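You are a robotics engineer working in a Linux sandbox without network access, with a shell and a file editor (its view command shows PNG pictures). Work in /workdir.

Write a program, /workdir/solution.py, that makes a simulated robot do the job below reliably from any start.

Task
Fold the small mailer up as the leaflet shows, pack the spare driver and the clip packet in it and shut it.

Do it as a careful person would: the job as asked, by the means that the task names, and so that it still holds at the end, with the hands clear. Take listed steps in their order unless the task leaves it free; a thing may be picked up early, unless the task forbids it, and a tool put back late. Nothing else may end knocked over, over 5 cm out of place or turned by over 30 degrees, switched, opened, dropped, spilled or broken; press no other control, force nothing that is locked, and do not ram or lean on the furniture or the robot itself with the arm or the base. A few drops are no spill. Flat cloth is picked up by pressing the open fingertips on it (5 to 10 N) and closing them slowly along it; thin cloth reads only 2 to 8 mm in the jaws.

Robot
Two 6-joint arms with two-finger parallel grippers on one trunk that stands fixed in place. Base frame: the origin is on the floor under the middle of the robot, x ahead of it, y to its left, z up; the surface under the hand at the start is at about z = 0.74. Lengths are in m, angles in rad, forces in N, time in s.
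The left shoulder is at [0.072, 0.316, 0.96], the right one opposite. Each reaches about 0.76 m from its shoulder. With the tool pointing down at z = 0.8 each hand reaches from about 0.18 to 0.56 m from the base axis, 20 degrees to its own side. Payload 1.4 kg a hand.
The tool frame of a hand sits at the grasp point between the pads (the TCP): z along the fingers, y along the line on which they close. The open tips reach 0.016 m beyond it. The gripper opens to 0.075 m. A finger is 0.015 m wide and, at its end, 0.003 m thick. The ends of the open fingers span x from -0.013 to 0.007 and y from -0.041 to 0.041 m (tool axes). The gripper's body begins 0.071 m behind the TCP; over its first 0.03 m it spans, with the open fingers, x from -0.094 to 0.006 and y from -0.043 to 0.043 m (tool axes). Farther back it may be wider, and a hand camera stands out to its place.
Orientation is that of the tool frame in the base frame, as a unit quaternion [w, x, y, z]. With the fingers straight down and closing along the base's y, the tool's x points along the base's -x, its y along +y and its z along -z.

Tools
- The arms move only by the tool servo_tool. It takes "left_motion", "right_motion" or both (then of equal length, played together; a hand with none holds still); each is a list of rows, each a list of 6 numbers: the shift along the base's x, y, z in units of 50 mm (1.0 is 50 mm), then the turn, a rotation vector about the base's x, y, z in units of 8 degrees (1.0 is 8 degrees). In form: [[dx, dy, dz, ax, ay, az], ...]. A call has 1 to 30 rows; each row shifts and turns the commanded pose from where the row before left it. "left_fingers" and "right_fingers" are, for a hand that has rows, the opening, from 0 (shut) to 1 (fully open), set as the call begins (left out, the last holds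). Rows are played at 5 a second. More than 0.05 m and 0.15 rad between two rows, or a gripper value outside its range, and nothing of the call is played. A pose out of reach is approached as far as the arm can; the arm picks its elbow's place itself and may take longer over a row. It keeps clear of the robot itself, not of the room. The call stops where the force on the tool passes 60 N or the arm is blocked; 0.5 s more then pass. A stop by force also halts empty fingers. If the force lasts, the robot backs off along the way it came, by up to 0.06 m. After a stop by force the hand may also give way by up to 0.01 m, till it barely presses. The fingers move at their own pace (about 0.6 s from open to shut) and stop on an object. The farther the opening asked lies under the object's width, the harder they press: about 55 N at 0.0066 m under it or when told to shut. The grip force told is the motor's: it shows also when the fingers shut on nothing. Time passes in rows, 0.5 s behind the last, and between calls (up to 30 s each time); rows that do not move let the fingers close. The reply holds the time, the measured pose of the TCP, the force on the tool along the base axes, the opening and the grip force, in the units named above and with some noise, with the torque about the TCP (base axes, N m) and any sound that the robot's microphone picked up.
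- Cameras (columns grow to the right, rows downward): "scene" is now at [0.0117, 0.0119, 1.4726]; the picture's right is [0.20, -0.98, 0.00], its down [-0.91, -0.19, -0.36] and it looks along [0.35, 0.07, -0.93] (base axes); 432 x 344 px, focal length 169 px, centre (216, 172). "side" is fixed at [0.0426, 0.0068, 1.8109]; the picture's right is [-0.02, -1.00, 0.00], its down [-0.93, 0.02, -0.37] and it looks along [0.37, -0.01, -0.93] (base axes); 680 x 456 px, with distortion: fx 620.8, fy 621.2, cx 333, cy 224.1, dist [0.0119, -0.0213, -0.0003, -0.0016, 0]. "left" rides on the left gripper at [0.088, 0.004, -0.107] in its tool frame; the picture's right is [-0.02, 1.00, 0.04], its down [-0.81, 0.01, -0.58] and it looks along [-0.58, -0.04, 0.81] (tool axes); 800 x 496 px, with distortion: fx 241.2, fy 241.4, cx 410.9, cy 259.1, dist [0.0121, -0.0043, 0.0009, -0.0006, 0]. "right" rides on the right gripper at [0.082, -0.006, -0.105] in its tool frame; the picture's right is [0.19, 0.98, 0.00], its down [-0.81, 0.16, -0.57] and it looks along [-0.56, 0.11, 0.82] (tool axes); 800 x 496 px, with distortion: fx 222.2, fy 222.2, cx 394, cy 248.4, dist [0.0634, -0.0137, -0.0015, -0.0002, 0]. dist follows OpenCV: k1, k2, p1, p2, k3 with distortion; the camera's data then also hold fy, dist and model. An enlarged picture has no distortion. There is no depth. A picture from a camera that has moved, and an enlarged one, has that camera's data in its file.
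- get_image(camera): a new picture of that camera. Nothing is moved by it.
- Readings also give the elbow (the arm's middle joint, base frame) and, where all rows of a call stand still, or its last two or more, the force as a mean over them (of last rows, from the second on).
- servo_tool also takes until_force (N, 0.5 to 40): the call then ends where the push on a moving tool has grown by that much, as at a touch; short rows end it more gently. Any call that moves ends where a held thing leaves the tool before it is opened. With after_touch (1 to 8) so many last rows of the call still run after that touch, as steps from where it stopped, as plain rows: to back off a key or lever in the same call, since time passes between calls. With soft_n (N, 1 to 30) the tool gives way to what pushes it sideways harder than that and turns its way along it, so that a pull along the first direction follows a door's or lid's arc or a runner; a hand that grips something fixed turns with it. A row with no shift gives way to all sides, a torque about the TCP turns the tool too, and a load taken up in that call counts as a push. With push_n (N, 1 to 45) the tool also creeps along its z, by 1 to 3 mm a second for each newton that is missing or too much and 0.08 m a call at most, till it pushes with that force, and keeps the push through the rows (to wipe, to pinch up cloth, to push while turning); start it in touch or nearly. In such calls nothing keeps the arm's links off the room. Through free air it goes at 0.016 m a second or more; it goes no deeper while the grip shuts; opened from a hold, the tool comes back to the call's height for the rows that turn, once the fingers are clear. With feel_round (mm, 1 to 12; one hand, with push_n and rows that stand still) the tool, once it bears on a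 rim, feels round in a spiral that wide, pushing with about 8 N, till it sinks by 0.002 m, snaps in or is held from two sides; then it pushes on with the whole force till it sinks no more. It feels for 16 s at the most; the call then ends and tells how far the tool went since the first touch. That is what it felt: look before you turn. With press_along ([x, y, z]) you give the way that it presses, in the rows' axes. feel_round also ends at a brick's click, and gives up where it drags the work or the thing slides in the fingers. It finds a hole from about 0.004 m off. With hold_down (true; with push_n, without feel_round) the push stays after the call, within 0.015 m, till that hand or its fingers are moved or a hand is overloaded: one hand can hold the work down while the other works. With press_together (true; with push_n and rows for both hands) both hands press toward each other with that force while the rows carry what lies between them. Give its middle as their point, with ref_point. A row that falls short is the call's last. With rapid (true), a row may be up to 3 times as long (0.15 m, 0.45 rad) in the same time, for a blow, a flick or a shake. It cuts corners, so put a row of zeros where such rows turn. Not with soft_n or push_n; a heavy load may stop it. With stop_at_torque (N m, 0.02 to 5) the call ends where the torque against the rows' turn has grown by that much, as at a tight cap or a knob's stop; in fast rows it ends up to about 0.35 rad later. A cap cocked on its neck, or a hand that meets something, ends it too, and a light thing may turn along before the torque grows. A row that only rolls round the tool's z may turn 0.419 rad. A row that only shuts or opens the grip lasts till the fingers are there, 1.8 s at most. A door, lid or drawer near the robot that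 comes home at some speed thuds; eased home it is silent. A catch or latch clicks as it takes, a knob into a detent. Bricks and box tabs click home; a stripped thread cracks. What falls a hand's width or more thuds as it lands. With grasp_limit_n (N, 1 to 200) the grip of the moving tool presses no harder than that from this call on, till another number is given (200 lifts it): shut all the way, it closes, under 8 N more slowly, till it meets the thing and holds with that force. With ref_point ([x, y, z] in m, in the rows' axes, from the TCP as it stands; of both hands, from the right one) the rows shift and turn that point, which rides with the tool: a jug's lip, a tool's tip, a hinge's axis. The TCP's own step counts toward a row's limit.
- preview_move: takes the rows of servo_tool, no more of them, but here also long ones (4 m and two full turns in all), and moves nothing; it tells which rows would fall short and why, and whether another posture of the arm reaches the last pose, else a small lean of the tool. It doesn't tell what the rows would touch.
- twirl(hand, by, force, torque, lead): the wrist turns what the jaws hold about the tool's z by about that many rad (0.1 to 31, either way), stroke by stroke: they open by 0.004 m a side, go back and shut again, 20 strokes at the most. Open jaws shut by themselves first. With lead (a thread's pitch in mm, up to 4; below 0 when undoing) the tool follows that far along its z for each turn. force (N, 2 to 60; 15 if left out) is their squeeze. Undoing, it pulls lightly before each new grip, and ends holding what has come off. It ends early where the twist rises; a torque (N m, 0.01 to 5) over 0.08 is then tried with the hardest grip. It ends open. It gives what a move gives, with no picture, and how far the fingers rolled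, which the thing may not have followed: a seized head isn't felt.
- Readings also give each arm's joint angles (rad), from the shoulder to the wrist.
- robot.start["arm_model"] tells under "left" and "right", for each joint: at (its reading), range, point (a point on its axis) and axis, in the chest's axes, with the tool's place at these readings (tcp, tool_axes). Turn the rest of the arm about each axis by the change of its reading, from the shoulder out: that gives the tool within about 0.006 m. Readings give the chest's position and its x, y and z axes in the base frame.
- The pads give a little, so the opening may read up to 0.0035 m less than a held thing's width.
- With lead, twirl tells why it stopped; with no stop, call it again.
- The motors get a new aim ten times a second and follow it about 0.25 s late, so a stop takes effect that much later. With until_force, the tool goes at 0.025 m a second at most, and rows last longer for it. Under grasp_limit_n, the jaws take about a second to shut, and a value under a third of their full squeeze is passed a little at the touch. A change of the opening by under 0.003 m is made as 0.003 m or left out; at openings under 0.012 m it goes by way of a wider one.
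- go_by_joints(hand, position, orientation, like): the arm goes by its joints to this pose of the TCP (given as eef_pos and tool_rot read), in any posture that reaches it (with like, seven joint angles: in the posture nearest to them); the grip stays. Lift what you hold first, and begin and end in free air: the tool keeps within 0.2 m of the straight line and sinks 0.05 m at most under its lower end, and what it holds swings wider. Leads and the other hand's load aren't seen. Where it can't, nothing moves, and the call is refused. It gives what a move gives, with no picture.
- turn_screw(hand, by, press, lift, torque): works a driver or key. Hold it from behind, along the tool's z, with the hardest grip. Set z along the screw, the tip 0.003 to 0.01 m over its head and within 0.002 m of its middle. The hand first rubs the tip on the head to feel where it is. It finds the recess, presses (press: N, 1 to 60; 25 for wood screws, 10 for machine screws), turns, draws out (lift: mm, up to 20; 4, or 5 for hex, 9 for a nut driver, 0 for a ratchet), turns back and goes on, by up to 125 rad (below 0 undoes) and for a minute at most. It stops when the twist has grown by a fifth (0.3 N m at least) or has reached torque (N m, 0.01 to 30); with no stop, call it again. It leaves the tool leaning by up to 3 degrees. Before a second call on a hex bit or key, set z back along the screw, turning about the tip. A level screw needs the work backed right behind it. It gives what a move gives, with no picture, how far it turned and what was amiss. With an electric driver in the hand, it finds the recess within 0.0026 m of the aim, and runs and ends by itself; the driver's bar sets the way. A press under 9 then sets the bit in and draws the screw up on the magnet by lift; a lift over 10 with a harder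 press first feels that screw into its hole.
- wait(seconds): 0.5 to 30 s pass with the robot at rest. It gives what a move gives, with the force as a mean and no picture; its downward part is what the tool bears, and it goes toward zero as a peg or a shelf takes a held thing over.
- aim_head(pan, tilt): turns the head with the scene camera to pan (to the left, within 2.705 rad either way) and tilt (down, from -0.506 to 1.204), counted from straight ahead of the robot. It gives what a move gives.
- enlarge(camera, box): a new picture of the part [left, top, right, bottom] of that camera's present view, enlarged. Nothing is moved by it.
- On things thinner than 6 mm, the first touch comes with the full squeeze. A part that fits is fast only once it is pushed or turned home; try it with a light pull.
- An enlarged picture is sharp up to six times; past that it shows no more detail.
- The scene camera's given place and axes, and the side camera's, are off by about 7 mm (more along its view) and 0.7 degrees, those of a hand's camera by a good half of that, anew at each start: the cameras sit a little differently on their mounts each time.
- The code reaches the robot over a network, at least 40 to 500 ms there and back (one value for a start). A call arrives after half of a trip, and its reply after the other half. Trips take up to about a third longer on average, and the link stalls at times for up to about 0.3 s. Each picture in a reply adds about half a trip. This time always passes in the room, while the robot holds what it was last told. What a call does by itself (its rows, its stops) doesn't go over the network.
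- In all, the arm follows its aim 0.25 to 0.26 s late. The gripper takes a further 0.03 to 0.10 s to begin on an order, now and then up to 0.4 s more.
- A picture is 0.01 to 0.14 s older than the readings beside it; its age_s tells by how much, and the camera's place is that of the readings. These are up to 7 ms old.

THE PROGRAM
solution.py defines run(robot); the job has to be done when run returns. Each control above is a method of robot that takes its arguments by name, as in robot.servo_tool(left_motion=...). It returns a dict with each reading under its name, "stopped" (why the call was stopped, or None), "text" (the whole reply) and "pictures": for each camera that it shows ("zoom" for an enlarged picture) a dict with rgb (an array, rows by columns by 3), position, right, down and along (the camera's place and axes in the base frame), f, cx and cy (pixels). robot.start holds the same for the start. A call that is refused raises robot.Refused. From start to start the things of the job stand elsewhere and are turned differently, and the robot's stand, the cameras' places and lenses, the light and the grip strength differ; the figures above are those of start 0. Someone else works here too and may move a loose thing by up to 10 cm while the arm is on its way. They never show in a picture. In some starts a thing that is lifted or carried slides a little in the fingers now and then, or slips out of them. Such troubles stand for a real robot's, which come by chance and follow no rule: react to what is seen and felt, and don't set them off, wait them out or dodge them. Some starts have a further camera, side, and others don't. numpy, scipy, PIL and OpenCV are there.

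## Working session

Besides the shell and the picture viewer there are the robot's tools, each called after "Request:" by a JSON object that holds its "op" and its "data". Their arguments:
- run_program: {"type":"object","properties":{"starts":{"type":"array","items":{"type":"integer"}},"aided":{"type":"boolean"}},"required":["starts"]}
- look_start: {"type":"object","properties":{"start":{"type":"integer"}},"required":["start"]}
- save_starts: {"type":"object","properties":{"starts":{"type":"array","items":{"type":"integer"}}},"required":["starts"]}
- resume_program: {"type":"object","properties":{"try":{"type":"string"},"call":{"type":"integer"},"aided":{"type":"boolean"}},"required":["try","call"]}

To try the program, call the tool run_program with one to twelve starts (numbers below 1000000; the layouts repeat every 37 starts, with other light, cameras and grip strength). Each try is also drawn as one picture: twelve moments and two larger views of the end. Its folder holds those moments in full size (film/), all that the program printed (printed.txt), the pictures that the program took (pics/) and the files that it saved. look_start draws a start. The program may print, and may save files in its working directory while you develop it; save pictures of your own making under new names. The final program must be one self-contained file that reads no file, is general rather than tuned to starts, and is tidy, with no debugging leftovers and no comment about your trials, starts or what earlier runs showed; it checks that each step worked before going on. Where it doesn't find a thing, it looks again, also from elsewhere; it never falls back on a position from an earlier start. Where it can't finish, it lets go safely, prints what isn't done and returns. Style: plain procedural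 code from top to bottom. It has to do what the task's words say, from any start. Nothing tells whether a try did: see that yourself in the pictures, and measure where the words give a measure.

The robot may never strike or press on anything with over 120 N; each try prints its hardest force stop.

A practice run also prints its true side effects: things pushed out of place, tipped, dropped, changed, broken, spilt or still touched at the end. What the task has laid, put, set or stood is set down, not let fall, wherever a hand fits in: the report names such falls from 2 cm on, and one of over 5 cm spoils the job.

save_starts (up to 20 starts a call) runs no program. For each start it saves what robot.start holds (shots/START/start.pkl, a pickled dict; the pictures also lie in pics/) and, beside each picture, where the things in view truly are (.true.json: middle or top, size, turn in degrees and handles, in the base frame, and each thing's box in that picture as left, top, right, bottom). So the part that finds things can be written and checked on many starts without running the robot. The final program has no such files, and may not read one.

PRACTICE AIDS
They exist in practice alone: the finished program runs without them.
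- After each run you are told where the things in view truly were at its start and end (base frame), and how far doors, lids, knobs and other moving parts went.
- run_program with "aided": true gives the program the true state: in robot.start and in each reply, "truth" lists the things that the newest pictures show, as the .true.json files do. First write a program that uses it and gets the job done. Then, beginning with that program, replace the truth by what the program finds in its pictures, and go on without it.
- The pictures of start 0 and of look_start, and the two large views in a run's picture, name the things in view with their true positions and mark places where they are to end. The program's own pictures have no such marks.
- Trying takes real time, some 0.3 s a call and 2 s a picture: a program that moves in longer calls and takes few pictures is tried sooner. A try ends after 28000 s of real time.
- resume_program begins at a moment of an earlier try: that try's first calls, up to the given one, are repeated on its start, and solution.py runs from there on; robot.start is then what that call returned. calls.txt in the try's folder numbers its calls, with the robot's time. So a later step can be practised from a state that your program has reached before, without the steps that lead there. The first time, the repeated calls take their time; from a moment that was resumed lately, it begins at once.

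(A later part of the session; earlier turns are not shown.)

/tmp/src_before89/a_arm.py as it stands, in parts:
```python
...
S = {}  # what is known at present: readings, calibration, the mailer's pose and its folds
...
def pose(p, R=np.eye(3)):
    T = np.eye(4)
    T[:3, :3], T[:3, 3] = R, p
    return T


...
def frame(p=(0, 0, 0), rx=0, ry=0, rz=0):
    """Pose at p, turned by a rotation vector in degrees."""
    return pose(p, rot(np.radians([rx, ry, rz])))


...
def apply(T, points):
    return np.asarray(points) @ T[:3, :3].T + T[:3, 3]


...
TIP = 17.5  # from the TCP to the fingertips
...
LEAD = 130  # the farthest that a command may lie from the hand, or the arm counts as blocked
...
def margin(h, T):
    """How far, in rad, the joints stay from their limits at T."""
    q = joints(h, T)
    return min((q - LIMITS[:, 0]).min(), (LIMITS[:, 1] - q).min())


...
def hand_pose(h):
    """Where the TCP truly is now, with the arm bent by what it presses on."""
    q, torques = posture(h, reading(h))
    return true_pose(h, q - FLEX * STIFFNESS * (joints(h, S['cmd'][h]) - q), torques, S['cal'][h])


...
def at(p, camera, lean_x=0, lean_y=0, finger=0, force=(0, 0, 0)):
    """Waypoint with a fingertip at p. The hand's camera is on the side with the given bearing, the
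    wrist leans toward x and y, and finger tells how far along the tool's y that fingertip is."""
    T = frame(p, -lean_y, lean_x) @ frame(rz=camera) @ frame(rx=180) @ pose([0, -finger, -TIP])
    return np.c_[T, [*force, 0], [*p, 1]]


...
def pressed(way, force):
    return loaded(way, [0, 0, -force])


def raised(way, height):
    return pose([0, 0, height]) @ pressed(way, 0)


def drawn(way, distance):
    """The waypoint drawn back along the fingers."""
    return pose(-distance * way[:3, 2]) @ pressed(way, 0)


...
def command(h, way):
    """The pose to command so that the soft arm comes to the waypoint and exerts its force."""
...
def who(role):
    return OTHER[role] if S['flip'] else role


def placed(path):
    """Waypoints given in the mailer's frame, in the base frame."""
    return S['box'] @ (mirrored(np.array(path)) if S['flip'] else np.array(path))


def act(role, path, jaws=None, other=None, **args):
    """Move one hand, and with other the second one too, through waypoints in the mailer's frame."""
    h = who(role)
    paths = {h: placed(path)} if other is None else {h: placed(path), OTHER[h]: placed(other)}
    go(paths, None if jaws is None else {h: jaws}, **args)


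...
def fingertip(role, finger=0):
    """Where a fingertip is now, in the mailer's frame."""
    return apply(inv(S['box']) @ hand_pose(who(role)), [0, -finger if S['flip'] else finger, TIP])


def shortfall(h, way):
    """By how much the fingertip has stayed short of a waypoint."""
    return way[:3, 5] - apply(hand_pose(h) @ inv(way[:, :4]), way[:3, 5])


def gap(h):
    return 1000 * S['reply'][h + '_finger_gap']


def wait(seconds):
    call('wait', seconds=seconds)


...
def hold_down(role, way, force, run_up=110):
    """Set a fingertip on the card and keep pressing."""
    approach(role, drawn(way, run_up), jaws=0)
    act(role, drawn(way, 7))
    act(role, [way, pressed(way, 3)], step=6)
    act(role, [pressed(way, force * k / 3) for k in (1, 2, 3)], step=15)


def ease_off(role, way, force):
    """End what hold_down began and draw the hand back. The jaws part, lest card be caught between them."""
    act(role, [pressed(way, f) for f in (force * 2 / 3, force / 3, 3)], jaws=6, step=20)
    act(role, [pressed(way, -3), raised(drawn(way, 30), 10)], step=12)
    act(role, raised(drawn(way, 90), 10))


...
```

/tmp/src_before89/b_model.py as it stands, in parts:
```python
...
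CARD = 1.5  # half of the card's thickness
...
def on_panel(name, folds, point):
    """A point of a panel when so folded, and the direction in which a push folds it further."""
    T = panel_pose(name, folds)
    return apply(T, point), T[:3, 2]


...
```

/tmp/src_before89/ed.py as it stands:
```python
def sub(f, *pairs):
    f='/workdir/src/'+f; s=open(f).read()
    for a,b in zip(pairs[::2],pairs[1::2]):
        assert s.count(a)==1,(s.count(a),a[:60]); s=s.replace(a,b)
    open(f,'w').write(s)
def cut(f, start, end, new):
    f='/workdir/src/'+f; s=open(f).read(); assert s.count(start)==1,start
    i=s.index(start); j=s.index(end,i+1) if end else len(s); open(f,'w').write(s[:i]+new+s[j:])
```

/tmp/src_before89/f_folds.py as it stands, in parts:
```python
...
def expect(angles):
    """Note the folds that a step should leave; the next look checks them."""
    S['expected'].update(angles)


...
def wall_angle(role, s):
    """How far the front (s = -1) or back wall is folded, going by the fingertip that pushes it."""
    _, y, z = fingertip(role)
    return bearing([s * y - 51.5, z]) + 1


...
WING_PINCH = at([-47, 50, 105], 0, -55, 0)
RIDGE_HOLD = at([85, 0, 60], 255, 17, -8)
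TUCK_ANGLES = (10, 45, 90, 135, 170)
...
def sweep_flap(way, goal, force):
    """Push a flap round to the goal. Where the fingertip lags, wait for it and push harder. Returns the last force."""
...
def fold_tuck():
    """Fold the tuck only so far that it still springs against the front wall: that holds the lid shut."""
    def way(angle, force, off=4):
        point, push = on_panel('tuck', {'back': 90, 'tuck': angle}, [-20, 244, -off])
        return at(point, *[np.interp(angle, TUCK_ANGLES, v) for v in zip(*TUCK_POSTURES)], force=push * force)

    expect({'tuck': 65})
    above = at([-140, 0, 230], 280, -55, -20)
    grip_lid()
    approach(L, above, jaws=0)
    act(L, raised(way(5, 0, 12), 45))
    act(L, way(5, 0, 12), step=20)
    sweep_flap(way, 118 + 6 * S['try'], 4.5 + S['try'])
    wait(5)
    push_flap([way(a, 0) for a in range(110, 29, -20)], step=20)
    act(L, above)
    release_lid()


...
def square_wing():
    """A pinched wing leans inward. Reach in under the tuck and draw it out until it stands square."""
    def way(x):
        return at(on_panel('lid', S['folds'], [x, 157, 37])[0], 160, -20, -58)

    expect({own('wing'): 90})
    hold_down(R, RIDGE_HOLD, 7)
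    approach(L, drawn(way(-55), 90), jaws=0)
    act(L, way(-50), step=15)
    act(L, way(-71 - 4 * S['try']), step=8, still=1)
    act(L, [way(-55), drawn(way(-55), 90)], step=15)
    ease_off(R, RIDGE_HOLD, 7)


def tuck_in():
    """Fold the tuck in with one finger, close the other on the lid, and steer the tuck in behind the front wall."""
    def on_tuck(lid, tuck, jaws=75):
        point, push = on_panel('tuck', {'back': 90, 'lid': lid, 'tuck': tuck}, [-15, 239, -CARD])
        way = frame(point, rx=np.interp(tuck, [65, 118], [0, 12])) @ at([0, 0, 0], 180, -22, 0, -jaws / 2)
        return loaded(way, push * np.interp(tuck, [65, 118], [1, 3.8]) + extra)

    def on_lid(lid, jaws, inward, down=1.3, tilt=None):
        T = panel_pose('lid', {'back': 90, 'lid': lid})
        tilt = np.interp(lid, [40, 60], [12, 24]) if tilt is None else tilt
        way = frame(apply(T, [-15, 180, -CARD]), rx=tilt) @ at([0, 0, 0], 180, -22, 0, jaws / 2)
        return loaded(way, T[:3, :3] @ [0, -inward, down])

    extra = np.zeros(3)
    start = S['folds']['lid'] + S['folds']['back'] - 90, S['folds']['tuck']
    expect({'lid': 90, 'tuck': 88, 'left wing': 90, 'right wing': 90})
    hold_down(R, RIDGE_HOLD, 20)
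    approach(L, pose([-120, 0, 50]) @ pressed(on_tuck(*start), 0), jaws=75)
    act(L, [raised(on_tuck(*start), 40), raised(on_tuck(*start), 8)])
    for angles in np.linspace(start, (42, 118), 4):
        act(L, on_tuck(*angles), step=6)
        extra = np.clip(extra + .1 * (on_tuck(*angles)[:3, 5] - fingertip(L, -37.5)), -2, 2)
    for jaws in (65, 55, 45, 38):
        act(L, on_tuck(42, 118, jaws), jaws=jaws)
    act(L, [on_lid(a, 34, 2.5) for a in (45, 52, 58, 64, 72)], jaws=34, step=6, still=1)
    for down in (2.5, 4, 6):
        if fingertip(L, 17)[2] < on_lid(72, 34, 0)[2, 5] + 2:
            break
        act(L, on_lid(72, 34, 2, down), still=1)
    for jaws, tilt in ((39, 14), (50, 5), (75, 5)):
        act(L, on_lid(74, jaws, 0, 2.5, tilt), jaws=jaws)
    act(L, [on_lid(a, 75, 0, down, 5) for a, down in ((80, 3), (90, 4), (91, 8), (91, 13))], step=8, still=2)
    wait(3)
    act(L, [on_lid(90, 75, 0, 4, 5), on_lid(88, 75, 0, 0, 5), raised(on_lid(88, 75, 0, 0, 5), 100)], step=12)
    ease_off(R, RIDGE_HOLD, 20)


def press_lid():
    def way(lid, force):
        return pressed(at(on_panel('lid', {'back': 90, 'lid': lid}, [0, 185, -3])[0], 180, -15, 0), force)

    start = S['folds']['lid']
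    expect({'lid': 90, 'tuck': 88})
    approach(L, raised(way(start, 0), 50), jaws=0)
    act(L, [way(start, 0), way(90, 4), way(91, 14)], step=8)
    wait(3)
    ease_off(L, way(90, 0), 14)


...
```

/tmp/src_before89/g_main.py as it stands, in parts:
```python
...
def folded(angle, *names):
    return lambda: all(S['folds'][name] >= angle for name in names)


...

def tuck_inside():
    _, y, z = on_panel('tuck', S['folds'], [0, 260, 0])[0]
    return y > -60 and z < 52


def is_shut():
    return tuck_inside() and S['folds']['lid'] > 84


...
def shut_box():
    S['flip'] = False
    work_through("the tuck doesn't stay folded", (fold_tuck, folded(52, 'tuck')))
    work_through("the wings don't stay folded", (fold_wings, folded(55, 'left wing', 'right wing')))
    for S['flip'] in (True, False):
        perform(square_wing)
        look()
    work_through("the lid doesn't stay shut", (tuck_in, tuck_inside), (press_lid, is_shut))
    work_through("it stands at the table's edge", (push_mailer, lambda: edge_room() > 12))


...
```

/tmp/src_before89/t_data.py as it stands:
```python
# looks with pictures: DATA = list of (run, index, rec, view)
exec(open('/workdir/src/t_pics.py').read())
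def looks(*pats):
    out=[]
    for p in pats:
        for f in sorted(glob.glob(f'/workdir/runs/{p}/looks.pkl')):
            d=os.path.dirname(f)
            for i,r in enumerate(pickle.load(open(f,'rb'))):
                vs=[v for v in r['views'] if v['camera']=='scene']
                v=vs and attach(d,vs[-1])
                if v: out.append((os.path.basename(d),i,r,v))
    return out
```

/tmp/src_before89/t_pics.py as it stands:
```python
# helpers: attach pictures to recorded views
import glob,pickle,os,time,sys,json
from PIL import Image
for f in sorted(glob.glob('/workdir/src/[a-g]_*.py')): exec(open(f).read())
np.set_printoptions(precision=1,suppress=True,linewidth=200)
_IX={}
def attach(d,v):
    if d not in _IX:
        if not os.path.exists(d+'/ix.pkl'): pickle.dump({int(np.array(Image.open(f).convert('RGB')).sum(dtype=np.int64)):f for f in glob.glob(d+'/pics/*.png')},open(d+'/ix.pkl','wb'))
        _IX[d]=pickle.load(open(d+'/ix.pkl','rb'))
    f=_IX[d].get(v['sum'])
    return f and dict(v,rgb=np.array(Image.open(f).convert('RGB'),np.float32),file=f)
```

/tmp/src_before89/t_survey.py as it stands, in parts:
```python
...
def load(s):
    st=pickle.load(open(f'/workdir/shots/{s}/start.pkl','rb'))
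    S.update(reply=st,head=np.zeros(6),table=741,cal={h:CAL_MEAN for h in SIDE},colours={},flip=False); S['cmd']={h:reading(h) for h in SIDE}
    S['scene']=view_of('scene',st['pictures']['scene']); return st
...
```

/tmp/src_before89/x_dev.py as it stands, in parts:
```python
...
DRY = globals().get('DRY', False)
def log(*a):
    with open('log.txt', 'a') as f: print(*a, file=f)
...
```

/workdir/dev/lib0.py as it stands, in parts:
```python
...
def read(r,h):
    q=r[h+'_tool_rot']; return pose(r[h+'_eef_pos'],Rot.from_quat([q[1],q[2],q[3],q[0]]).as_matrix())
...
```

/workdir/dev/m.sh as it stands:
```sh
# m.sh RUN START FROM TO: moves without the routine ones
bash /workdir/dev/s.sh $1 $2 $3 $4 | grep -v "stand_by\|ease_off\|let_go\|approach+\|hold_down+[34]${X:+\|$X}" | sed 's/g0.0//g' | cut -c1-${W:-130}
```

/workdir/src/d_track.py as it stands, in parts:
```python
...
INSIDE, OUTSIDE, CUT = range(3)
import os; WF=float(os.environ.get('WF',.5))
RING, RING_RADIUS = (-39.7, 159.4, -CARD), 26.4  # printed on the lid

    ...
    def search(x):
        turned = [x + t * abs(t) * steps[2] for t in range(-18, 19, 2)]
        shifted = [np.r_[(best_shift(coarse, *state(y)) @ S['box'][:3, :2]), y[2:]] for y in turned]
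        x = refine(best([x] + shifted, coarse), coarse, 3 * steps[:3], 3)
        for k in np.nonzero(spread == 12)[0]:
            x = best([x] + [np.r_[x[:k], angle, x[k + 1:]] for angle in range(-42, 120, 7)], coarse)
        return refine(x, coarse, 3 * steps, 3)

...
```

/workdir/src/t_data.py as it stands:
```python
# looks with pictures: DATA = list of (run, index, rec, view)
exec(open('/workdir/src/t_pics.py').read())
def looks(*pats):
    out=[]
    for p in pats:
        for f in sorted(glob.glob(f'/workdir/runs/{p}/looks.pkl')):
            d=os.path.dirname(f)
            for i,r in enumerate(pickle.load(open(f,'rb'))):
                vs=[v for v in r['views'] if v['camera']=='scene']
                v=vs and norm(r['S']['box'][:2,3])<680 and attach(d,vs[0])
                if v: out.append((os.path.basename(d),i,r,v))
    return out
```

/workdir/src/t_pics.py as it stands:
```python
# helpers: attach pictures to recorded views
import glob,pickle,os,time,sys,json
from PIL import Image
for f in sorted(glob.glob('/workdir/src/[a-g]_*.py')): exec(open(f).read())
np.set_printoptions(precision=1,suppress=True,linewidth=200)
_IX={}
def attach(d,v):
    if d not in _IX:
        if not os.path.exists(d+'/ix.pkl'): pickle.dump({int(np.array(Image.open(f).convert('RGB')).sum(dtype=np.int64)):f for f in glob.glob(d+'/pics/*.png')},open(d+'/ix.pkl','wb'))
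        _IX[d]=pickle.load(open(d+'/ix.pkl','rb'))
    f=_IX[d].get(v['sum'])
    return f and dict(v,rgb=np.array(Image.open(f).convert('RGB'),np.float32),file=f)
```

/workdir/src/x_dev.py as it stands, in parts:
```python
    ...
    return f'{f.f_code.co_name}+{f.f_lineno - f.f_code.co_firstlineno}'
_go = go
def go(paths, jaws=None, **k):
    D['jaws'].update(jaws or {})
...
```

View /workdir/v/a.png

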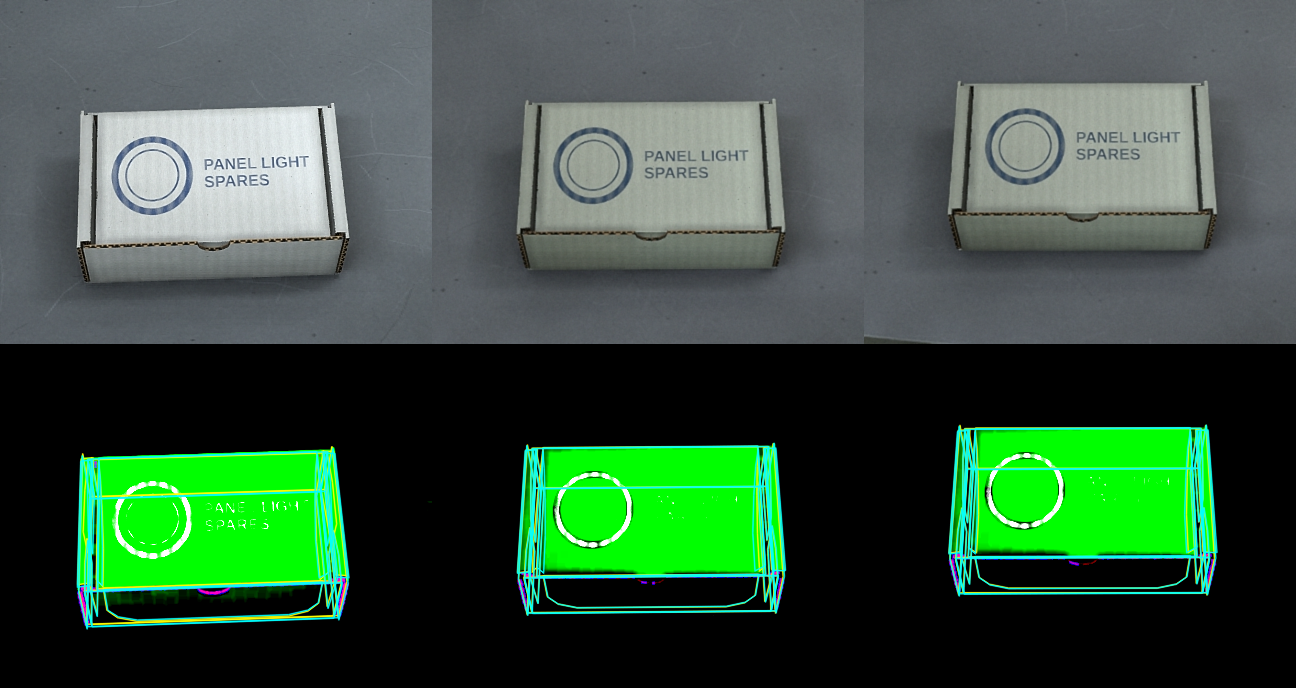

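```bash
cd /workdir && bash dev/m.sh 88 69 574 596 | cut -c3-120; sed -n '/^def carry_mailer/,/^def start_side/p' src/f_folds.py; sed -n '/^def astride_side/,/^LID_GRIP/p' src/f_folds.py; sed -n '/^def working_place/,/^def /p' src/e_items.py; (ST= TH=7 nohup python3 src/t_track.py n '088_*' > /tmp/reg_n.txt 2>&1 &)
```

```text
5 hold_down+5 r(149 -59 -3)e(64 -59 -63)F(-1 -2 1)
7 tuck_in+18 l(-14 -58 117)e(1 -2 2)F(0 1 0)g74.9
8 tuck_in+20 l(-15 -56 105)e(0 -1 -3)F(-0 -0 0)g74.9 tuck=63
9 tuck_in+20 l(-15 -45 100)e(-0 3 -6)F(2 4 -0)g74.9 box(-1 12 -1 0) lid=56 tuck=66
0 tuck_in+20 l(-14 -28 102)e(1 10 -2)F(1 2 -0)g74.9 box(1 27 -3 0)
1 tuck_in+20 l(-14 -14 104)e(1 13 -0)F(-0 -1 1)g74.9 box(3 38 -5 0) lid=54
2 tuck_in+23 l(-16 -16 103)e(-1 11 -1)F(1 1 1)g64.6 box(3 41 -6 0) lid=52
3 tuck_in+23 l(-16 -17 103)e(-1 10 -2)F(2 2 0)g54.7 box(3 43 -6 0)
4 tuck_in+23 l(-16 -17 103)e(-1 10 -1)F(0 1 -0)g44.8 box(3 43 -6 0)
5 tuck_in+23 l(-16 -15 104)e(-1 12 -0)F(0 1 -0)g37.6 box(3 40 -5 0)
6 tuck_in+24 l(-18 -7 84)e(-3 8 2)F(0 -0 1)g33.8 box(-1 29 -2 0) lid=74
7 tuck_in+28 l(-18 -15 77)e(-3 0 -4)F(1 1 3)g33.8 box(-1 24 -0 0) lid=78
8 tuck_in+30 l(-17 -26 70)e(-2 -10 -9)F(0 -1 2)g38.8 box(-2 14 4 0) lid=83
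9 tuck_in+30 l(-17 -26 70)e(-2 -10 -9)F(-1 -4 1)g49.8 box(-3 13 4 0)
0 tuck_in+30 l(-18 -25 68)e(-3 -9 -11)F(1 1 1)g74.9 box(-5 12 5 0)
1 tuck_in+31 l(-17 -22 65)e(-2 -3 7)F(-1 -2 18)g74.9 box(-5 12 5 0) lid=87 tuck=39
3 tuck_in+33 l(-16 -22 155)e(-1 -3 -7)F(0 0 -0)g74.9 box(-2 8 8 0) lid=53 tuck=55
def carry_mailer():
    """Take the mailer by its front wall, or by its lid while that wall is down, and slide it to its place."""
    wall, way = 'front', at([-52, -51.5, 36], 180, -25, 0)
    if S['folds']['front'] < 70:
        wall, way = 'back', at([-62, 51.5, 115], 180, -40, 0)
    way = panel_pose(wall, S['folds']) @ inv(panel_pose(wall, {wall: 90})) @ way
    start, goal, clear = S['box'], S['place'], pose([-100, 0, 15]) @ drawn(way, 70)
    round_the_lid = at([-200, 100, 140], 180, -10, 0)
    approach(L, round_the_lid if abs(start[0, 0]) > .7 else clear, jaws=40)
    act(L, [clear, drawn(way, 70), way])
    close_jaws(who(L), placed(way), 15)
    if gap(who(L)) > .8:
        change = inv(start) @ goal
        go({who(L): [start @ frame(t * change[:3, 3], rz=t * bearing(change[:, 0])) @ inv(start) @ placed(way)
                     for t in np.linspace(0, 1, 3 + int(abs(bearing(change[:, 0])) / 6))[1:]]}, still=1)
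        S['box'] = goal
    act(L, way, jaws=40, grip=200, still=1)
    act(L, [drawn(way, 70), clear])


# ---------------------------------------------------------------- the sides

EAR_ANGLES = (-40, 0, 45, 90, 135)
EAR_POSTURES = {  # the camera's bearing and the wrist's leans at those angles of the ear
    'front': ((210, -5, -38), (200, -15, -38), (220, -35, -30), (255, -48, -18), (265, -55, -13)),
    'back': ((243, -52, 2), (243, -53, 7), (245, -55, 8), (270, -55, -22), (270, -55, -30))}
BESIDE = at([-190, -30, 120], 270, -20, -20)
FLOOR_HOLD = at([38, 0, 2], 345, 25, -20)


def start_side():
def astride_side(x, z, lean, span=44, force=(0, 0, 0)):
    """Waypoint with the outer fingertip at x and z, and the force at the inner one."""
    way = frame([x, -4, z], ry=-lean) @ at([0, 0, 0], 270, 0, -28, span / 2)
    return loaded(way, force, apply(way, [0, -span / 2, TIP]))


def roll_side():
    """Stand the outer wall up with one finger while the other rolls the inner wall over the ears."""
    way = astride_side
    hold_down(R, FLOOR_HOLD, 18)
    approach(L, way(-200, 100, 40), jaws=44)
    act(L, [way(-175, 20, 66), way(-135, 12, 68), way(-124, 21, 66, force=(.5, 0, .5)),
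            way(-110, 35, 60, force=(1, 0, 0))], step=12)
    act(L, [way(-89, 40, 50, force=(2, 0, 0)), way(-89, 40, 30, force=(2, 0, 0)),
            way(-89, 38, 22, force=(1.5, 0, -2))], step=8)
    act(L, [way(-89, 30, 16, force=(1.5, 0, -2)), way(-89, 24, 12, force=(1.5, 0, -3)),
            way(-89.5, 7, 7, force=(1, 0, -3))], step=8)
    lock_side()


def regrip_side():
    hold_down(R, FLOOR_HOLD, 18)
    approach(L, pose([0, -20, 0]) @ astride_side(-98, 90, 6, 32), jaws=32)
    act(L, astride_side(-98, 10, 3, 32), step=15)
    lock_side()


def lock_side():
    """Squeeze the rolled wall, rocking so that its tab rides over the floor, then push the tab into its slot."""
    way, clicks = astride_side, S['clicks']
    expect({own('outer'): 90, own('top'): 81, own('inner'): 98})
    act(L, way(-89.5, 7, 1, 32, (.5, 0, -1)), jaws=32, still=1)
    act(L, way(-89.8, 11, -1, 26), jaws=0, grip=30, still=3)
    for lean in (9, 0, 8, 0, 7, 0):
        span = gap(who(L))
        if span < 9.3 and lean:
            break
        act(L, way(-89.8, 11, lean, max(span - 6, 9.6)), jaws=0, grip=30 if span > 15 else 50, turn_step=3, still=1)
    for lean, grip, force in ((-7, 50, 20), (-7, 25, 24), (-4, 12, 24), (0, 12, 2)):
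        act(L, way(-89.8, 9, lean, 9.6, (0, 0, -force)), jaws=0, grip=grip, step=20, turn_step=4, still=2)
    act(L, way(-90, 10, 6, 10), jaws=55, grip=200, still=2)
    act(L, pose([0, -20, 0]) @ way(-90, 90, 10, 10))
    ease_off(R, FLOOR_HOLD, 18)
    ridge = at([-83, -3, 62], 200, -10, -25)
    act(L, raised(ridge, 30), jaws=0)
    act(L, [raised(ridge, 6), ridge, pressed(ridge, 6), pressed(ridge, 14 + 4 * S['try'])], step=8, still=2)
    act(L, [pressed(ridge, 4), raised(ridge, 10), raised(ridge, 40)], step=15)
    if S['clicks'] > clicks:
        S['locked'].add(who(L))
        expect({'front': 89.3, 'back': 91.2, own('front ear'): 89.5, own('back ear'): 89.5})


# ---------------------------------------------------------------- the lid

LID_GRIP = mirrored(at([-52, 51.5, 105], 0, -55, 0))
def working_place(yaw):
    """Where the mailer is folded: lid to one side for the first two walls, then lid away from the robot."""
    a, b = S['edge']
    return frame([np.clip(a + 75 + 60 * abs(b), 410, 458), -70 * cos(yaw), S['table']], rz=yaw)


def tints(view, points):
```

```bash
cd /workdir && grep -E "^\. 57[2-5] " runs/088_start69/log.txt | cut -c1-100; python3 - <<'E'
import glob,re,collections
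st=collections.defaultdict(list)
for f in sorted(glob.glob('/workdir/runs/08[78]_*/log.txt')):
    for l in open(f):
        if l.startswith('> '): step=l.split()[2]
        if 'hold_down+4' in l and l[0]=='.': a=re.search(r'e\(([^)]*)',l)[1]
        if 'hold_down+5' in l and l[0]=='.':
            e=re.search(r'e\(([^)]*)',l)[1]; st[step].append((f[14:-8].replace('_start',':'),a,e))
for k,v in st.items():
    import numpy as np
    A=np.array([[int(x) for x in (a+' '+e).split()] for _,a,e in v])
    print(k,len(v),np.median(A,0),np.percentile(A[:,2],[0,5,95,100]),[x for x,r in zip(v,A) if abs(r).max()>7][:9])
E
grep -n "hold_down(" src/[ef]_*.py | cut -c1-150; sed -n 1,40p src/a_arm.py
```

```text
. 572 approach+3 r(123 -20 159)e(6 -5 -5)F(2 -3 -0)g0.0
. 573 hold_down+3 r(92 -4 65)e(4 -3 -2)F(-0 0 2)g0.0
. 574 hold_down+4 r(97 -10 47)e(12 -10 -13)F(-1 3 0)g0.0
. 575 hold_down+5 r(149 -59 -3)e(64 -59 -63)F(-1 -2 1)g0.0
start_back_wall 16 [ 0.  -2.5 -1.   2.  -2.   0. ] [-2. -2. -1. -1.] []
fold_back_wall 16 [ 0.5 -3.   0.   1.  -3.   0. ] [-1.   -0.25  1.    1.  ] []
fold_front_wall 19 [-1. -1.  1. -3. -2.  1.] [0. 0. 2. 2.] []
fold_ears 36 [ 1. -1.  2.  0.  0.  2.] [1. 1. 2. 2.] []
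raise_side 30 [ 0.  -0.5  2.   0.   0.   3. ] [1.   2.   2.55 3.  ] []
straighten_walls 15 [-2.  0.  2. -2.  0.  3.] [2. 2. 2. 2.] []
roll_side 30 [0. 0. 2. 0. 0. 3.] [1. 2. 3. 3.] []
square_wing 28 [ 1.  -1.  -1.   1.5  0.  -1. ] [-3. -2.  0.  0.] []
tuck_in 26 [ 3.  -1.5 -1.   2.  -0.5  0. ] [-14.   -12.25  -0.25   0.  ] [('088:69', '12 -10 -13', '64 -59 -63'), ('088:69', '11 -11 -14', '50 -56 -63'), ('088:69', '8 -6 -10', '42 -51 -62')]
src/f_folds.py:49:    hold_down(R, floor, 18)
src/f_folds.py:90:    hold_down(R, front, 11, 70)
src/f_folds.py:115:    hold_down(L, floor, 32, 25)
src/f_folds.py:187:    hold_down(R, floor, 18)
src/f_folds.py:200:    hold_down(R, FLOOR_HOLD, 18)
src/f_folds.py:239:    hold_down(R, FLOOR_HOLD, 18)
src/f_folds.py:264:    hold_down(R, FLOOR_HOLD, 18)
src/f_folds.py:276:    hold_down(R, FLOOR_HOLD, 18)
src/f_folds.py:419:    hold_down(R, RIDGE_HOLD, 7)
src/f_folds.py:443:    hold_down(R, RIDGE_HOLD, 20)
"""Fold the small mailer, pack the spare driver and the clip packet in it, and shut it.

Lengths are in mm and forces in N. Angles are in degrees, joint angles in rad.
The mailer's frame lies in the middle of its floor, with y toward the lid and z up.
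Each fold is written for one side; with S['flip'] set it is mirrored and the hands swap roles.
"""
from itertools import product

import cv2
import numpy as np
from numpy.linalg import inv, norm
from scipy.ndimage import map_coordinates
from scipy.optimize import least_squares
from scipy.spatial.transform import Rotation

S = {}  # what is known at present: readings, calibration, the mailer's pose and its folds


# ---------------------------------------------------------------- geometry

def sin(a):
    return np.sin(np.radians(a))


def cos(a):
    return np.cos(np.radians(a))


def bearing(v):
    return np.degrees(np.arctan2(v[1], v[0]))


def pose(p, R=np.eye(3)):
    T = np.eye(4)
    T[:3, :3], T[:3, 3] = R, p
    return T


def rot(v):
    """Rotation matrix of a rotation vector in rad."""
```

```bash
cd /workdir && cat > /tmp/e.py <<'E'
exec(open('/workdir/src/ed.py').read())
sub('a_arm.py',"""    act(role, drawn(way, 7))
    act(role, [way, pressed(way, 3)], step=6)
""","""    act(role, drawn(way, 7))
    way = pose((drawn(way, 7)[:3, 5] - fingertip(role)) * [.7, .7, 0]) @ way
    act(role, [way, pressed(way, 3)], step=6)
    if fingertip(role)[2] < way[2, 5] - 6:
        raise InterruptedError('the finger has missed the card')
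""")
sub('f_folds.py',"at([85, 0, 60], 255, 17, -8)","at([85, 0, 60], 245, 17, -8)",
"sweep_flap(way, 118 + 6","sweep_flap(way, 113 + 6",
"ease_off(R, RIDGE_HOLD, 7)","ease_off(R, pose([5, 0, 0]) @ RIDGE_HOLD, 7)",
"def on_tuck(lid, tuck, jaws=75):","def on_tuck(lid, tuck, jaws=75, share=1):",
"[-15, 239, -CARD]","[-10, 239, -CARD]","[-15, 180, -CARD]","[-10, 180, -CARD]",
"[65, 118], [0, 12]","[65, 112], [0, 12]",
"push * np.interp(tuck, [65, 118], [1, 3.8]) + extra","share * push * np.interp(tuck, [62, 112], [1, 3.5]) + extra",
"expect({'lid': 90, 'tuck': 88, 'left wing'","expect({'front': 90, 'back': 90.5, 'lid': 90, 'tuck': 88, 'left wing'",
"hold_down(R, RIDGE_HOLD, 20)","hold_down(R, RIDGE_HOLD, 28)",
"(42, 118), 4)","(40, 112), 4)",
"""(65, 55, 45, 38):
        act(L, on_tuck(42, 118, jaws), jaws=jaws)
    act(L, [on_lid(a, 34, 2.5) for a in (45, 52, 58, 64, 72)], jaws=34, step=6, still=1)
    for down in (2.5, 4, 6):
        if fingertip(L, 17)[2] < on_lid(72, 34, 0)[2, 5] + 2:
            break
        act(L, on_lid(72, 34, 2, down), still=1)
""","""(65, 55, 46, 40):
        act(L, on_tuck(40, 112, jaws, .8), jaws=jaws)
    jaws = 34
    act(L, [on_lid(a, jaws, 2.5) for a in (45, 52, 58, 64, 72)], jaws=jaws, step=6, still=1)
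    for down in (2.5, 4, 5, 6):
        short = fingertip(L, jaws / 2)[2] - on_lid(72, jaws, 0)[2, 5]
        if short < 2:
            break
        if short > 11 and down > 2.5:  # the tuck stands on the front wall
            jaws -= 4
        act(L, on_lid(72, jaws, 2, down), jaws=jaws, still=1)
""",
"""    act(L, [on_lid(a, 75, 0, down, 5) for a, down in ((80, 3), (90, 4), (91, 8), (91, 13))], step=8, still=2)
    wait(3)
    act(L, [on_lid(90, 75, 0, 4, 5), on_lid(88, 75, 0, 0, 5), raised(on_lid(88, 75, 0, 0, 5), 100)], step=12)
    ease_off(R, RIDGE_HOLD, 20)
""","""    act(L, [on_lid(a, 75, 0, down, 5) for a, down in ((80, 3), (90, 4), (91, 8), (91, 13))], step=8)
    ease_off(R, pose([5, 0, 0]) @ RIDGE_HOLD, 28)
    wait(4)
    act(L, [on_lid(90, 75, 0, 4, 5), on_lid(88, 75, 0, 0, 5), raised(on_lid(88, 75, 0, 0, 5), 100)], step=12)
""",
"""way(91, 14)], step=8)
    wait(3)""","""way(91, 14)], step=8)
    wait(8)""")
sub('g_main.py','''def tuck_inside():
    _, y, z = on_panel('tuck', S['folds'], [0, 260, 0])[0]
    return y > -60 and z < 52


def is_shut():
    return tuck_inside() and S['folds']['lid'] > 84
''','''def tuck_inside():
    """A tuck that rests on the outside of the front wall pushes the lid far open."""
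    return S['folds']['lid'] > 64


def is_shut():
    return S['folds']['lid'] > 88.5 - 1.5 * S['try']
''',"folded(52, 'tuck')","folded(50, 'tuck')")
E
python3 /tmp/e.py; grep -n "fingertip(" src/[a-g]_*.py | cut -c1-170; cat src/mk.py; cat src/y1.py | head -20; grep -n "^LEAD\|^TIP" src/a_arm.py; cat /tmp/reg_n.txt
```

```text
src/a_arm.py:271:def fingertip(role, finger=0):
src/a_arm.py:329:    way = pose((drawn(way, 7)[:3, 5] - fingertip(role)) * [.7, .7, 0]) @ way
src/a_arm.py:331:    if fingertip(role)[2] < way[2, 5] - 6:
src/f_folds.py:61:    _, y, z = fingertip(role)
src/f_folds.py:448:        extra = np.clip(extra + .1 * (on_tuck(*angles)[:3, 5] - fingertip(L, -37.5)), -2, 2)
src/f_folds.py:454:        short = fingertip(L, jaws / 2)[2] - on_lid(72, jaws, 0)[2, 5]
# usage: mk.py [truth] [stop=N] [resume=RUN:STAGE] | final
import sys,glob,base64,zlib,pickle
a=dict((x.split('=')+[1])[:2] for x in sys.argv[1:])
s=''.join(open(f).read() for f in sorted(glob.glob('/workdir/src/[a-g]_*.py')))
if 'final' not in a:
    res=None
    if 'resume' in a:
        r,st,k=a['resume'].split(':'); d='/workdir/runs/%03d_start%s'%(int(r),st); b=open(f'{d}/stage{k}.pkl','rb').read()
        res=base64.b64encode(zlib.compress(b)).decode(); print(d,'call',pickle.loads(b)[1]['n'])
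    s+=open('/workdir/src/x_dev.py').read()+f"USE_TRUTH={'truth' in a}\nSTOP={a.get('stop',99)}\nRESUME={res!r}\n"
    if 'extra' in a: s+=open(f"/workdir/src/{a['extra']}.py").read()
open('/workdir/solution.py','w').write(s); compile(s,'s','exec')

def show(tag): log('- A', tag, {k: D['A'][k] for k in ('front', 'back', 'lid', 'tuck', 'left wing', 'right wing')})
_shut = shut_lid
def shut_lid():
    _shut(); show('first'); S['box'] = D['G'] @ D['B']
    for y, F, x in ((-40, 6, 25), (-40, 30, 25), (-10, 40, 0)):
        def way(angle, force):
            p, n = on_panel('lid', {'back': 91, 'lid': angle}, [x, 160 - y, -CARD])
            return at(p, 180, -15, 0, 0, [0, 0, -force])
        act(L, raised(way(65, 0), 20), jaws=0)
        act(L, [way(70, 0), way(80, 1), way(90, 2)], step=8); show('2N')
        act(L, [way(91, F / 2), way(91, F)], step=15, still=3); show(F)
        for a, f in ((91, 2), (91, 0), (88, 0), (84, 0)):
            act(L, way(a, f), step=8); show((a, f))
        act(L, raised(way(65, 0), 20)); show('off')
        if D['A']['lid'] > 88: break
    raise SystemExit
66:TIP = 17.5  # from the TCP to the fingertips
71:LEAD = 130  # the farthest that a command may lie from the hand, or the arm counts as blocked
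```

```bash
cd /workdir && grep -n -E "^\s+(floor|front) = " src/f_folds.py | cut -c1-140; cat > /tmp/v.py <<'E'
exec(open('/workdir/src/t_data.py').read())
st,d=pickle.load(open('/workdir/runs/088_start69/stage12.pkl','rb')); S.update(st)
class Rb: start=pickle.load(open(glob.glob('/workdir/shots/*/start.pkl')[0],'rb'))
S['robot']=Rb; S['reply']=Rb.start; LEAD=999
for x,yaw in ((410,-90),(458,-90),(480,-80),(480,-100)):
    S['box']=frame([x,0,S['table']],rz=yaw); o=[]
    for c,lx,ly in ((245,17,-8),(250,15,-4),(250,14,0),(255,12,-3)):
        w=placed(at([85,0,60],c,lx,ly)); o.append(f"{norm(command(R,pressed(w,28))[:3,3]-command(R,w)[:3,3]):.0f}/{margin(R,w[:,:4]):.2f}")
    print(x,yaw,o)
E
python3 /tmp/v.py
```

```text
48:    floor = at([60, 10, 2], 180, 0, -40, -2)
89:    front = at([55, -90, 2], 170, 0, -56, -2)
114:    floor = at([-15, 15, 2], 180, -24, -7)
186:    floor = at([25, 0, 2], 0, 25, -12)
410 -90 ['136/1.00', '122/0.87', '113/0.75', '115/0.79']
458 -90 ['146/0.88', '133/0.74', '124/0.60', '126/0.66']
480 -80 ['146/0.67', '135/0.50', '128/0.32', '130/0.42']
480 -100 ['158/0.94', '143/0.79', '134/0.67', '135/0.70']
```

```bash
cd /workdir && grep -n "shortfall(\|\blag\b" src/[a-g]_*.py | cut -c1-170; sed -n '/^def wall_angle/,/^def carry_mailer/p' src/f_folds.py; sed -n '/^def pry/,/^def start_back/p' src/f_folds.py
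```

```text
src/a_arm.py:276:def shortfall(h, way):
src/e_items.py:94:    way = pose(shortfall(h, raised(way, 25))) @ way
src/e_items.py:96:    height = -shortfall(h, way)[2]
src/e_items.py:183:    put_down(h, pose(shortfall(h, placed(over)) * [1, 1, 0]) @ placed(way), placed(over))
src/e_items.py:236:    ways = {h: pose([0, 0, -shortfall(h, poses[0] @ way[0])[2]]) @ way for h, way in ways.items()}
src/e_items.py:238:    ways = {h: inv(poses[0]) @ pose(-shortfall(h, poses[0] @ way[3])) @ poses[0] @ way for h, way in ways.items()}
src/e_items.py:245:            friction[h] += shortfall(h, goal) * [.08, .08, 0]
src/f_folds.py:121:        lag, angle = angle + 18 - wall_angle(R, -1), wall_angle(R, -1)
src/f_folds.py:122:        force = np.clip(force + .12 * lag, 3, 10)
src/f_folds.py:344:        lag = shortfall(who(L), placed(path[1])) @ placed(path[1])[:3, 4] / force
src/f_folds.py:345:        angle, force = aim - np.clip(2 * (lag - 4), 0, 24), np.clip(force + .15 * (lag - 1), 3, 9)
def wall_angle(role, s):
    """How far the front (s = -1) or back wall is folded, going by the fingertip that pushes it."""
    _, y, z = fingertip(role)
    return bearing([s * y - 51.5, z]) + 1


def push_against(role, path, hold, **args):
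    """Push along a path while the other hand, which is at the waypoint hold, takes up most of the force along y."""
    other = None if hold is None else [loaded(hold, hold[:3, 4] - [0, .7 * way[1, 4], 0]) for way in path]
    act(role, path, other=other, **args)


def overfold(role, way, s, hold=None):
    """Push a wall on until it will spring back to upright, and give the crease time to set."""
    for force in range(8, 23, 2):
        angle = wall_angle(role, s)
        if angle > 150.5 + 2 * S['try']:
            break
        push_against(role, [way(angle + 4, force)], hold, step=12, still=2)
    wait(5)
    push_against(role, [way(a, 0) for a in (145, 130, 110, 90, 70, 55)], hold, jaws=5, step=20)


def fold_back_wall():
    def way(angle, force):
        radius = np.interp(angle, [40, 90, 130], [105, 60, 54])
        point, push = on_panel('back', {'back': angle}, [40, 51.5 + radius, -2.5])
        return at(point, 180, 0, np.interp(angle, [90, 145], [62, 45]), -2, push * force * 50 / radius)

    expect({'back': 90, 'left back ear': -28, 'right back ear': -28})
    front = at([55, -90, 2], 170, 0, -56, -2)
    hold_down(R, front, 11, 70)
    act(R, loaded(front, [0, 2, -11]))
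    approach(L, at([40, 290, 70], 180, 0, 62), jaws=0)
    act(L, [at([40, 260, 60], 180, 0, 62), way(25, 0)])
    act(L, [way(a - 2, a / 30) for a in range(30, 141, 10)] + [way(140, 5)], step=15)
    overfold(L, way, 1)
    ease_off(R, front, 11)
    act(L, at([20, 200, 120], 180, 0, 40))


def start_front_wall():
    expect({'front': 13})
    pry(R, (40, -47), (0, -1), 180, 62.4, 34, 10)


def fold_front_wall():
    def way(angle, force):
        point, push = on_panel('front', {'front': angle}, [48, -99, -2.5])
        return at(point, 180, np.interp(angle, [60, 120], [0, 11]),
                  np.interp(angle, [15, 45, 120, 160], [-54, -62, -58, -43]), 2, push * force)

    expect({'front': 90, 'back': 80, 'left front ear': -28, 'right front ear': -28})
    approach(L, at([-190, 160, 140], 180, -10, 0), jaws=0)
    act(L, [at([-170, -10, 100], 180, -22, -5), at([-25, 3, 50], 180, -24, -7)])
    floor = at([-15, 15, 2], 180, -24, -7)
    hold_down(L, floor, 32, 25)
    approach(R, at([48, -190, 70], 180, 0, -50), jaws=0)
    act(R, [at([48, -130, 3], 180, 0, -54), at([48, -105, 1], 180, 0, -54)], step=15)
    angle, force = 10, 3.5
    for _ in range(12):
        push_against(R, [way(angle + 9, force), way(angle + 18, force)], pressed(floor, 32), step=12)
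        lag, angle = angle + 18 - wall_angle(R, -1), wall_angle(R, -1)
        force = np.clip(force + .12 * lag, 3, 10)
        if angle > 126:
            break
    overfold(R, way, -1, pressed(floor, 32))
    act(R, at([30, -150, 80], 180, 0, -50), step=20)
    upright = at([-15, 15, 2], 180, -24, 2)
    act(L, [pressed(upright, force) for force in (20, 12, 3)], jaws=6, step=15)
    act(L, [pressed(upright, -3), at([-25, 5, 30], 180, -24, -5)], step=12)
    act(L, [at([-170, -10, 100], 180, -22, -5), at([-190, 160, 140], 180, -10, 0)])


def carry_mailer():
def pry(role, crease, out, camera, span, angle, side_lean=0):
    """Start a flap that lies flat: one finger stands at its crease, the other grips its edge and tilts it up."""
    out = np.array(out)
    s = np.sign(out @ [sin(camera), -cos(camera)])

    def way(tilt, z, down=0, inward=0, slack=0):
        lean = (3 - tilt) * out + side_lean * np.array([cos(camera), sin(camera)])
        bears = crease + (.3 * span * out if tilt < 1 else 0 * out)
        return loaded(at([*crease, z], camera, *lean, -s * (span + slack) / 2), [*(-inward * out), -down], [*bears, z])

    approach(role, way(0, 90), jaws=span + 11)
    act(role, way(0, 10))
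    act(role, [way(0, 1), way(0, 1, 5)], step=6)
    act(role, way(0, 1, 5), jaws=span, still=1)
    act(role, [way(0, 1, 17), way(0, 1, 34)], step=15)
    act(role, way(0, 1, 34, 4), jaws=0, grip=12, still=3)
    for k in (2, 4, 6, 8):
        act(role, [way(angle * n / 8, 1, 34, 4) for n in (k - 1, k)], step=10)
    wait(2)
    act(role, way(angle, 1, 17), jaws=span + 12, grip=200)
    act(role, [way(angle, 1, slack=12), way(angle - 5, 25, slack=12), way(3, 80)], step=20)


def start_tuck():
    expect({'tuck': 21})
    pry(L, (-20, 205), (0, 1), 180, 55.7, 39, 8)


def start_back_wall():
```

```bash
cd /workdir && cat > /tmp/e.py <<'E'
exec(open('/workdir/src/ed.py').read())
sub('a_arm.py','''def fingertip(role, finger=0):
    """Where a fingertip is now, in the mailer's frame."""
    return apply(inv(S['box']) @ hand_pose(who(role)), [0, -finger if S['flip'] else finger, TIP])


''','','''def gap(h):''','''def lag(role, way):
    """The shortfall from a waypoint in the mailer's frame."""
    return shortfall(who(role), placed(way)) @ S['box'][:3, :3] * [-1 if S['flip'] else 1, 1, 1]


def gap(h):''',
"""    way = pose((drawn(way, 7)[:3, 5] - fingertip(role)) * [.7, .7, 0]) @ way
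""","""    way = pose(lag(role, drawn(way, 7)) * [.7, .7, 0]) @ way
""","if fingertip(role)[2] < way[2, 5] - 6:","if lag(role, way)[2] > 6:")
sub('f_folds.py',"at([85, 0, 60], 245, 17, -8)","at([85, 0, 60], 250, 15, -4)",
"_, y, z = fingertip(role)","_, y, z = apply(inv(S['box']) @ hand_pose(who(role)), [0, 0, TIP])",
"""        lag, angle = angle + 18 - wall_angle(R, -1), wall_angle(R, -1)
        force = np.clip(force + .12 * lag, 3, 10)""","""        behind, angle = angle + 18 - wall_angle(R, -1), wall_angle(R, -1)
        force = np.clip(force + .12 * behind, 3, 10)""",
"""        lag = shortfall(who(L), placed(path[1])) @ placed(path[1])[:3, 4] / force
        angle, force = aim - np.clip(2 * (lag - 4), 0, 24), np.clip(force + .15 * (lag - 1), 3, 9)""",
"""        behind = lag(L, path[1]) @ path[1][:3, 4] / force
        angle, force = aim - np.clip(2 * (behind - 4), 0, 24), np.clip(force + .15 * (behind - 1), 3, 9)""",
"(on_tuck(*angles)[:3, 5] - fingertip(L, -37.5))","lag(L, on_tuck(*angles))",
"short = fingertip(L, jaws / 2)[2] - on_lid(72, jaws, 0)[2, 5]","short = -lag(L, on_lid(72, jaws, 0))[2]")
E
python3 /tmp/e.py; grep -h "^!" runs/088_*/log.txt | sed -E 's/^! (TEXT|CUT) [0-9]+ //; s/[0-9.]+ N/N/; s/row [0-9]+/row/' | cut -c1-100 | sort | uniq -c | sort -rn | head -20; cat /tmp/reg_n.txt; n=$(grep -m1 "> .* fold_ears" runs/088_start44/log.txt | cut -d' ' -f2); bash dev/m.sh 88 44 $n $((n+18)) | cut -c1-130;  sed -n '/^def fold_ear(/,/^def raise_side/p' src/f_folds.py
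```

```text
     18 lock_side+12 heard: click
      3 tuck_in a pose is out of reach
      2 tuck_in+24 stopped in row (left hand): the held thing left the tool; the commanded pose is now the m
      2 lock_side+18 heard: click
      1 tuck_in+28 stopped in row (left hand): the held thing left the tool; the commanded pose is now the m
      1 take+16 stopped in row (left hand): the held thing left the tool; the commanded pose is now the meas
      1 <lambda> the jaws are empty
= 283 start_side moved(-1 1 -1) Rinner=14
> 283 fold_ears  
287 hold_down+5 r(24 -2 3)e(-1 -2 1)F(-2 1 18)
289 fold_ear+10 l(-112 -101 12)e(-2 -3 0)F(-2 -2 1)
290 fold_ear+11 l(-66 -28 14)e(-2 -4 0)F(-0 2 -0) front=87 Lfe=139
291 fold_ear+12 l(-62 -32 14)e(-2 -4 0)F(-1 1 1) Lfe=150
293 fold_ear+14 l(-162 -2 41)e(-2 -2 1)F(-0 3 -1) Lfe=88
294 fold_ear+10 l(-113 98 18)e(-3 0 6)F(-1 -0 0)
295 fold_ear+11 l(-76 13 5)e(-13 -12 -9)F(-5 -3 0) back=78 Lbe=97
296 fold_ear+12 l(-65 19 5)e(-8 -12 -8)F(-3 -5 0) box(2 1 -1 0) Lbe=117 Rbe=-31
298 fold_ear+14 l(-160 -1 39)e(-0 -1 -1)F(0 2 -1) box(2 1 -1 0) Lbe=68
def fold_ear(wall, s):
    ear = f'left {wall} ear'

    def way(angle, force):
        folds = {wall: np.interp(angle, [-50, 0, 90, 135], [82, 87, 87, 84]), ear: angle}
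        point, push = on_panel(ear, folds, [-119.8, s * 62.5, -5])
        return at(point, *[np.interp(angle, EAR_ANGLES, v) for v in zip(*EAR_POSTURES[wall])], force=push * force)

    expect({own(wall + ' ear'): 87})
    entry = (210, -10, -30) if s < 0 else (260, -52, -5)
    act(L, [at([x, s * y, z], *entry) for x, y, z in ((-160, 90, 40), (-135, 102, 25), (-110, 98, 12))])
    act(L, [way(a, 1.5) for a in range(-30, 136, 15)], step=12)
    act(L, way(147 + 4 * s + 4 * S['try'], 2 + .3 * S['try']), step=12)
    wait(5)
    act(L, [way(a, 0) for a in (130, 110, 85, 65)] + [at([-160, 0, 40], 270, -50, -15)], step=20)


def fold_ears():
    floor = at([25, 0, 2], 0, 25, -12)
    hold_down(R, floor, 18)
    approach(L, at([-170, -110, 110], 240, -25, -25), jaws=0)
    for wall, s in (('front', -1), ('back', 1)):
        if S['folds'][own(wall + ' ear')] < 81:
            fold_ear(wall, s)
    ease_off(R, floor, 18)


def raise_side():
```

```bash
cd /workdir && python3 src/mk.py && python3 src/t_dry.py 380 0 2>&1 | tail -14 | cut -c1-140; while pgrep -f t_track.py >/dev/null; do sleep 5; done; cut -c1-110 /tmp/reg_n.txt
```

```text
start_tuck pry+17 {'LEAD': -125}
carry_mailer carry_mailer+13 {'HIT left left wing': -25, 'HIT left lid': -25, 'HIT left tuck': -28}
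Traceback (most recent call last):
  File "/workdir/src/t_dry.py", line 56, in <module>
    fold_box()
    ~~~~~~~~^^
  File "<string>", line 1795, in fold_box
  File "<string>", line 1964, in g
  File "<string>", line 1726, in work_through
RuntimeError: the ears don't stay in
22 088_start13 square_wing [ 0.1  0.8 -0. ] 0.05 Lwing=95/103
30 088_start3 fold_back_wall [0.1 0.6 0. ] 0.01 Rbe=-26/-8
49 088_start3 square_wing [-0.1  1.1 -0.2] 0.07 tuck=60/69 Lwing=92/103
50 088_start3 square_wing [-0.   1.2 -0.2] 0.07 tuck=59/69
51 088_start3 tuck_in [-0.3  0.6 -0.1] 0.03 tuck=86/94
104 088_start41 fold_back_wall [-0.2  0.6  0.2] 0.02 Rbe=3/-37
105 088_start41 start_front_wall [-0.2  0.5  0.1] 0.01 Rbe=-0/-37
106 088_start41 fold_front_wall [0.3 0.2 0. ] 0.01 Rbe=1/-37
107 088_start41 carry_mailer [-0.4  0.5  0.1] 0.02 Rbe=-1/-37
108 088_start41 start_side [-0.   0.4  0.1] 0.02 Rbe=-4/-37
125 088_start41 tuck_in [-0.2  0.1 -0.2] 0.05 Lwing=80/89
127 088_start41 tuck_in [-0.2 -0.5 -0. ] 0.04 tuck=60/88
150 088_start42 square_wing [ 0.3  1.  -0.1] 0.06 Lwing=95/103
171 088_start44 roll_side [-0.2 -1.2 -0.2] 0.02 back=91/86
253 088_start69 tuck_in [0.7 0.5 0.1] 0.03 tuck=62/55
255 088_start69 tuck_in [ 0.9  0.1 -0.1] 0.03 tuck=64/55
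257 rms [0.4 0.7 0.1] mis [0.9 1.4 5.6 9.9] t 3.9
```

```bash
cd /workdir && python3 - <<'E'
exec(open('/workdir/src/ed.py').read())
sub('d_track.py',"import os; WF=float(os.environ.get('WF',.5))\n","","0, WF)","0, .5)")
sub('x_dev.py',"_go = go\n","if DRY: lag = lambda *a: np.zeros(3)\n_go = go\n")
E
python3 src/mk.py && python3 src/t_dry.py 380 0 2>&1 | tail -12 | cut -c1-140; (ST= TH=7 nohup sh -c "python3 src/t_track.py f 088_start3 088_start13 088_start41 088_start69; python3 src/t_track.py d 088_start3 088_start42 088_start69" > /tmp/reg_f.txt 2>&1 &)
```

```text
start_tuck pry+17 {'LEAD': -125}
carry_mailer carry_mailer+13 {'HIT left left wing': -25, 'HIT left lid': -25, 'HIT left tuck': -28}
roll_side lock_side+5 {'ARMS': 0}
roll_side lock_side+12 {'ARMS': -1}
roll_side lock_side+12 {'ARMS': -1}
roll_side lock_side+5 {'ARMS': 0}
roll_side lock_side+12 {'ARMS': -1}
roll_side lock_side+12 {'ARMS': -1}
<lambda> put_down+2 {'HIT right tuck': -5}
<lambda> put_down+3 {'HIT right tuck': -5}
385 (np.float64(327.0310879784515), np.float64(51.0), 'raise_side') (np.float64(291.9766076771758), np.float64(122.72340970588482), 'fold_ba
```

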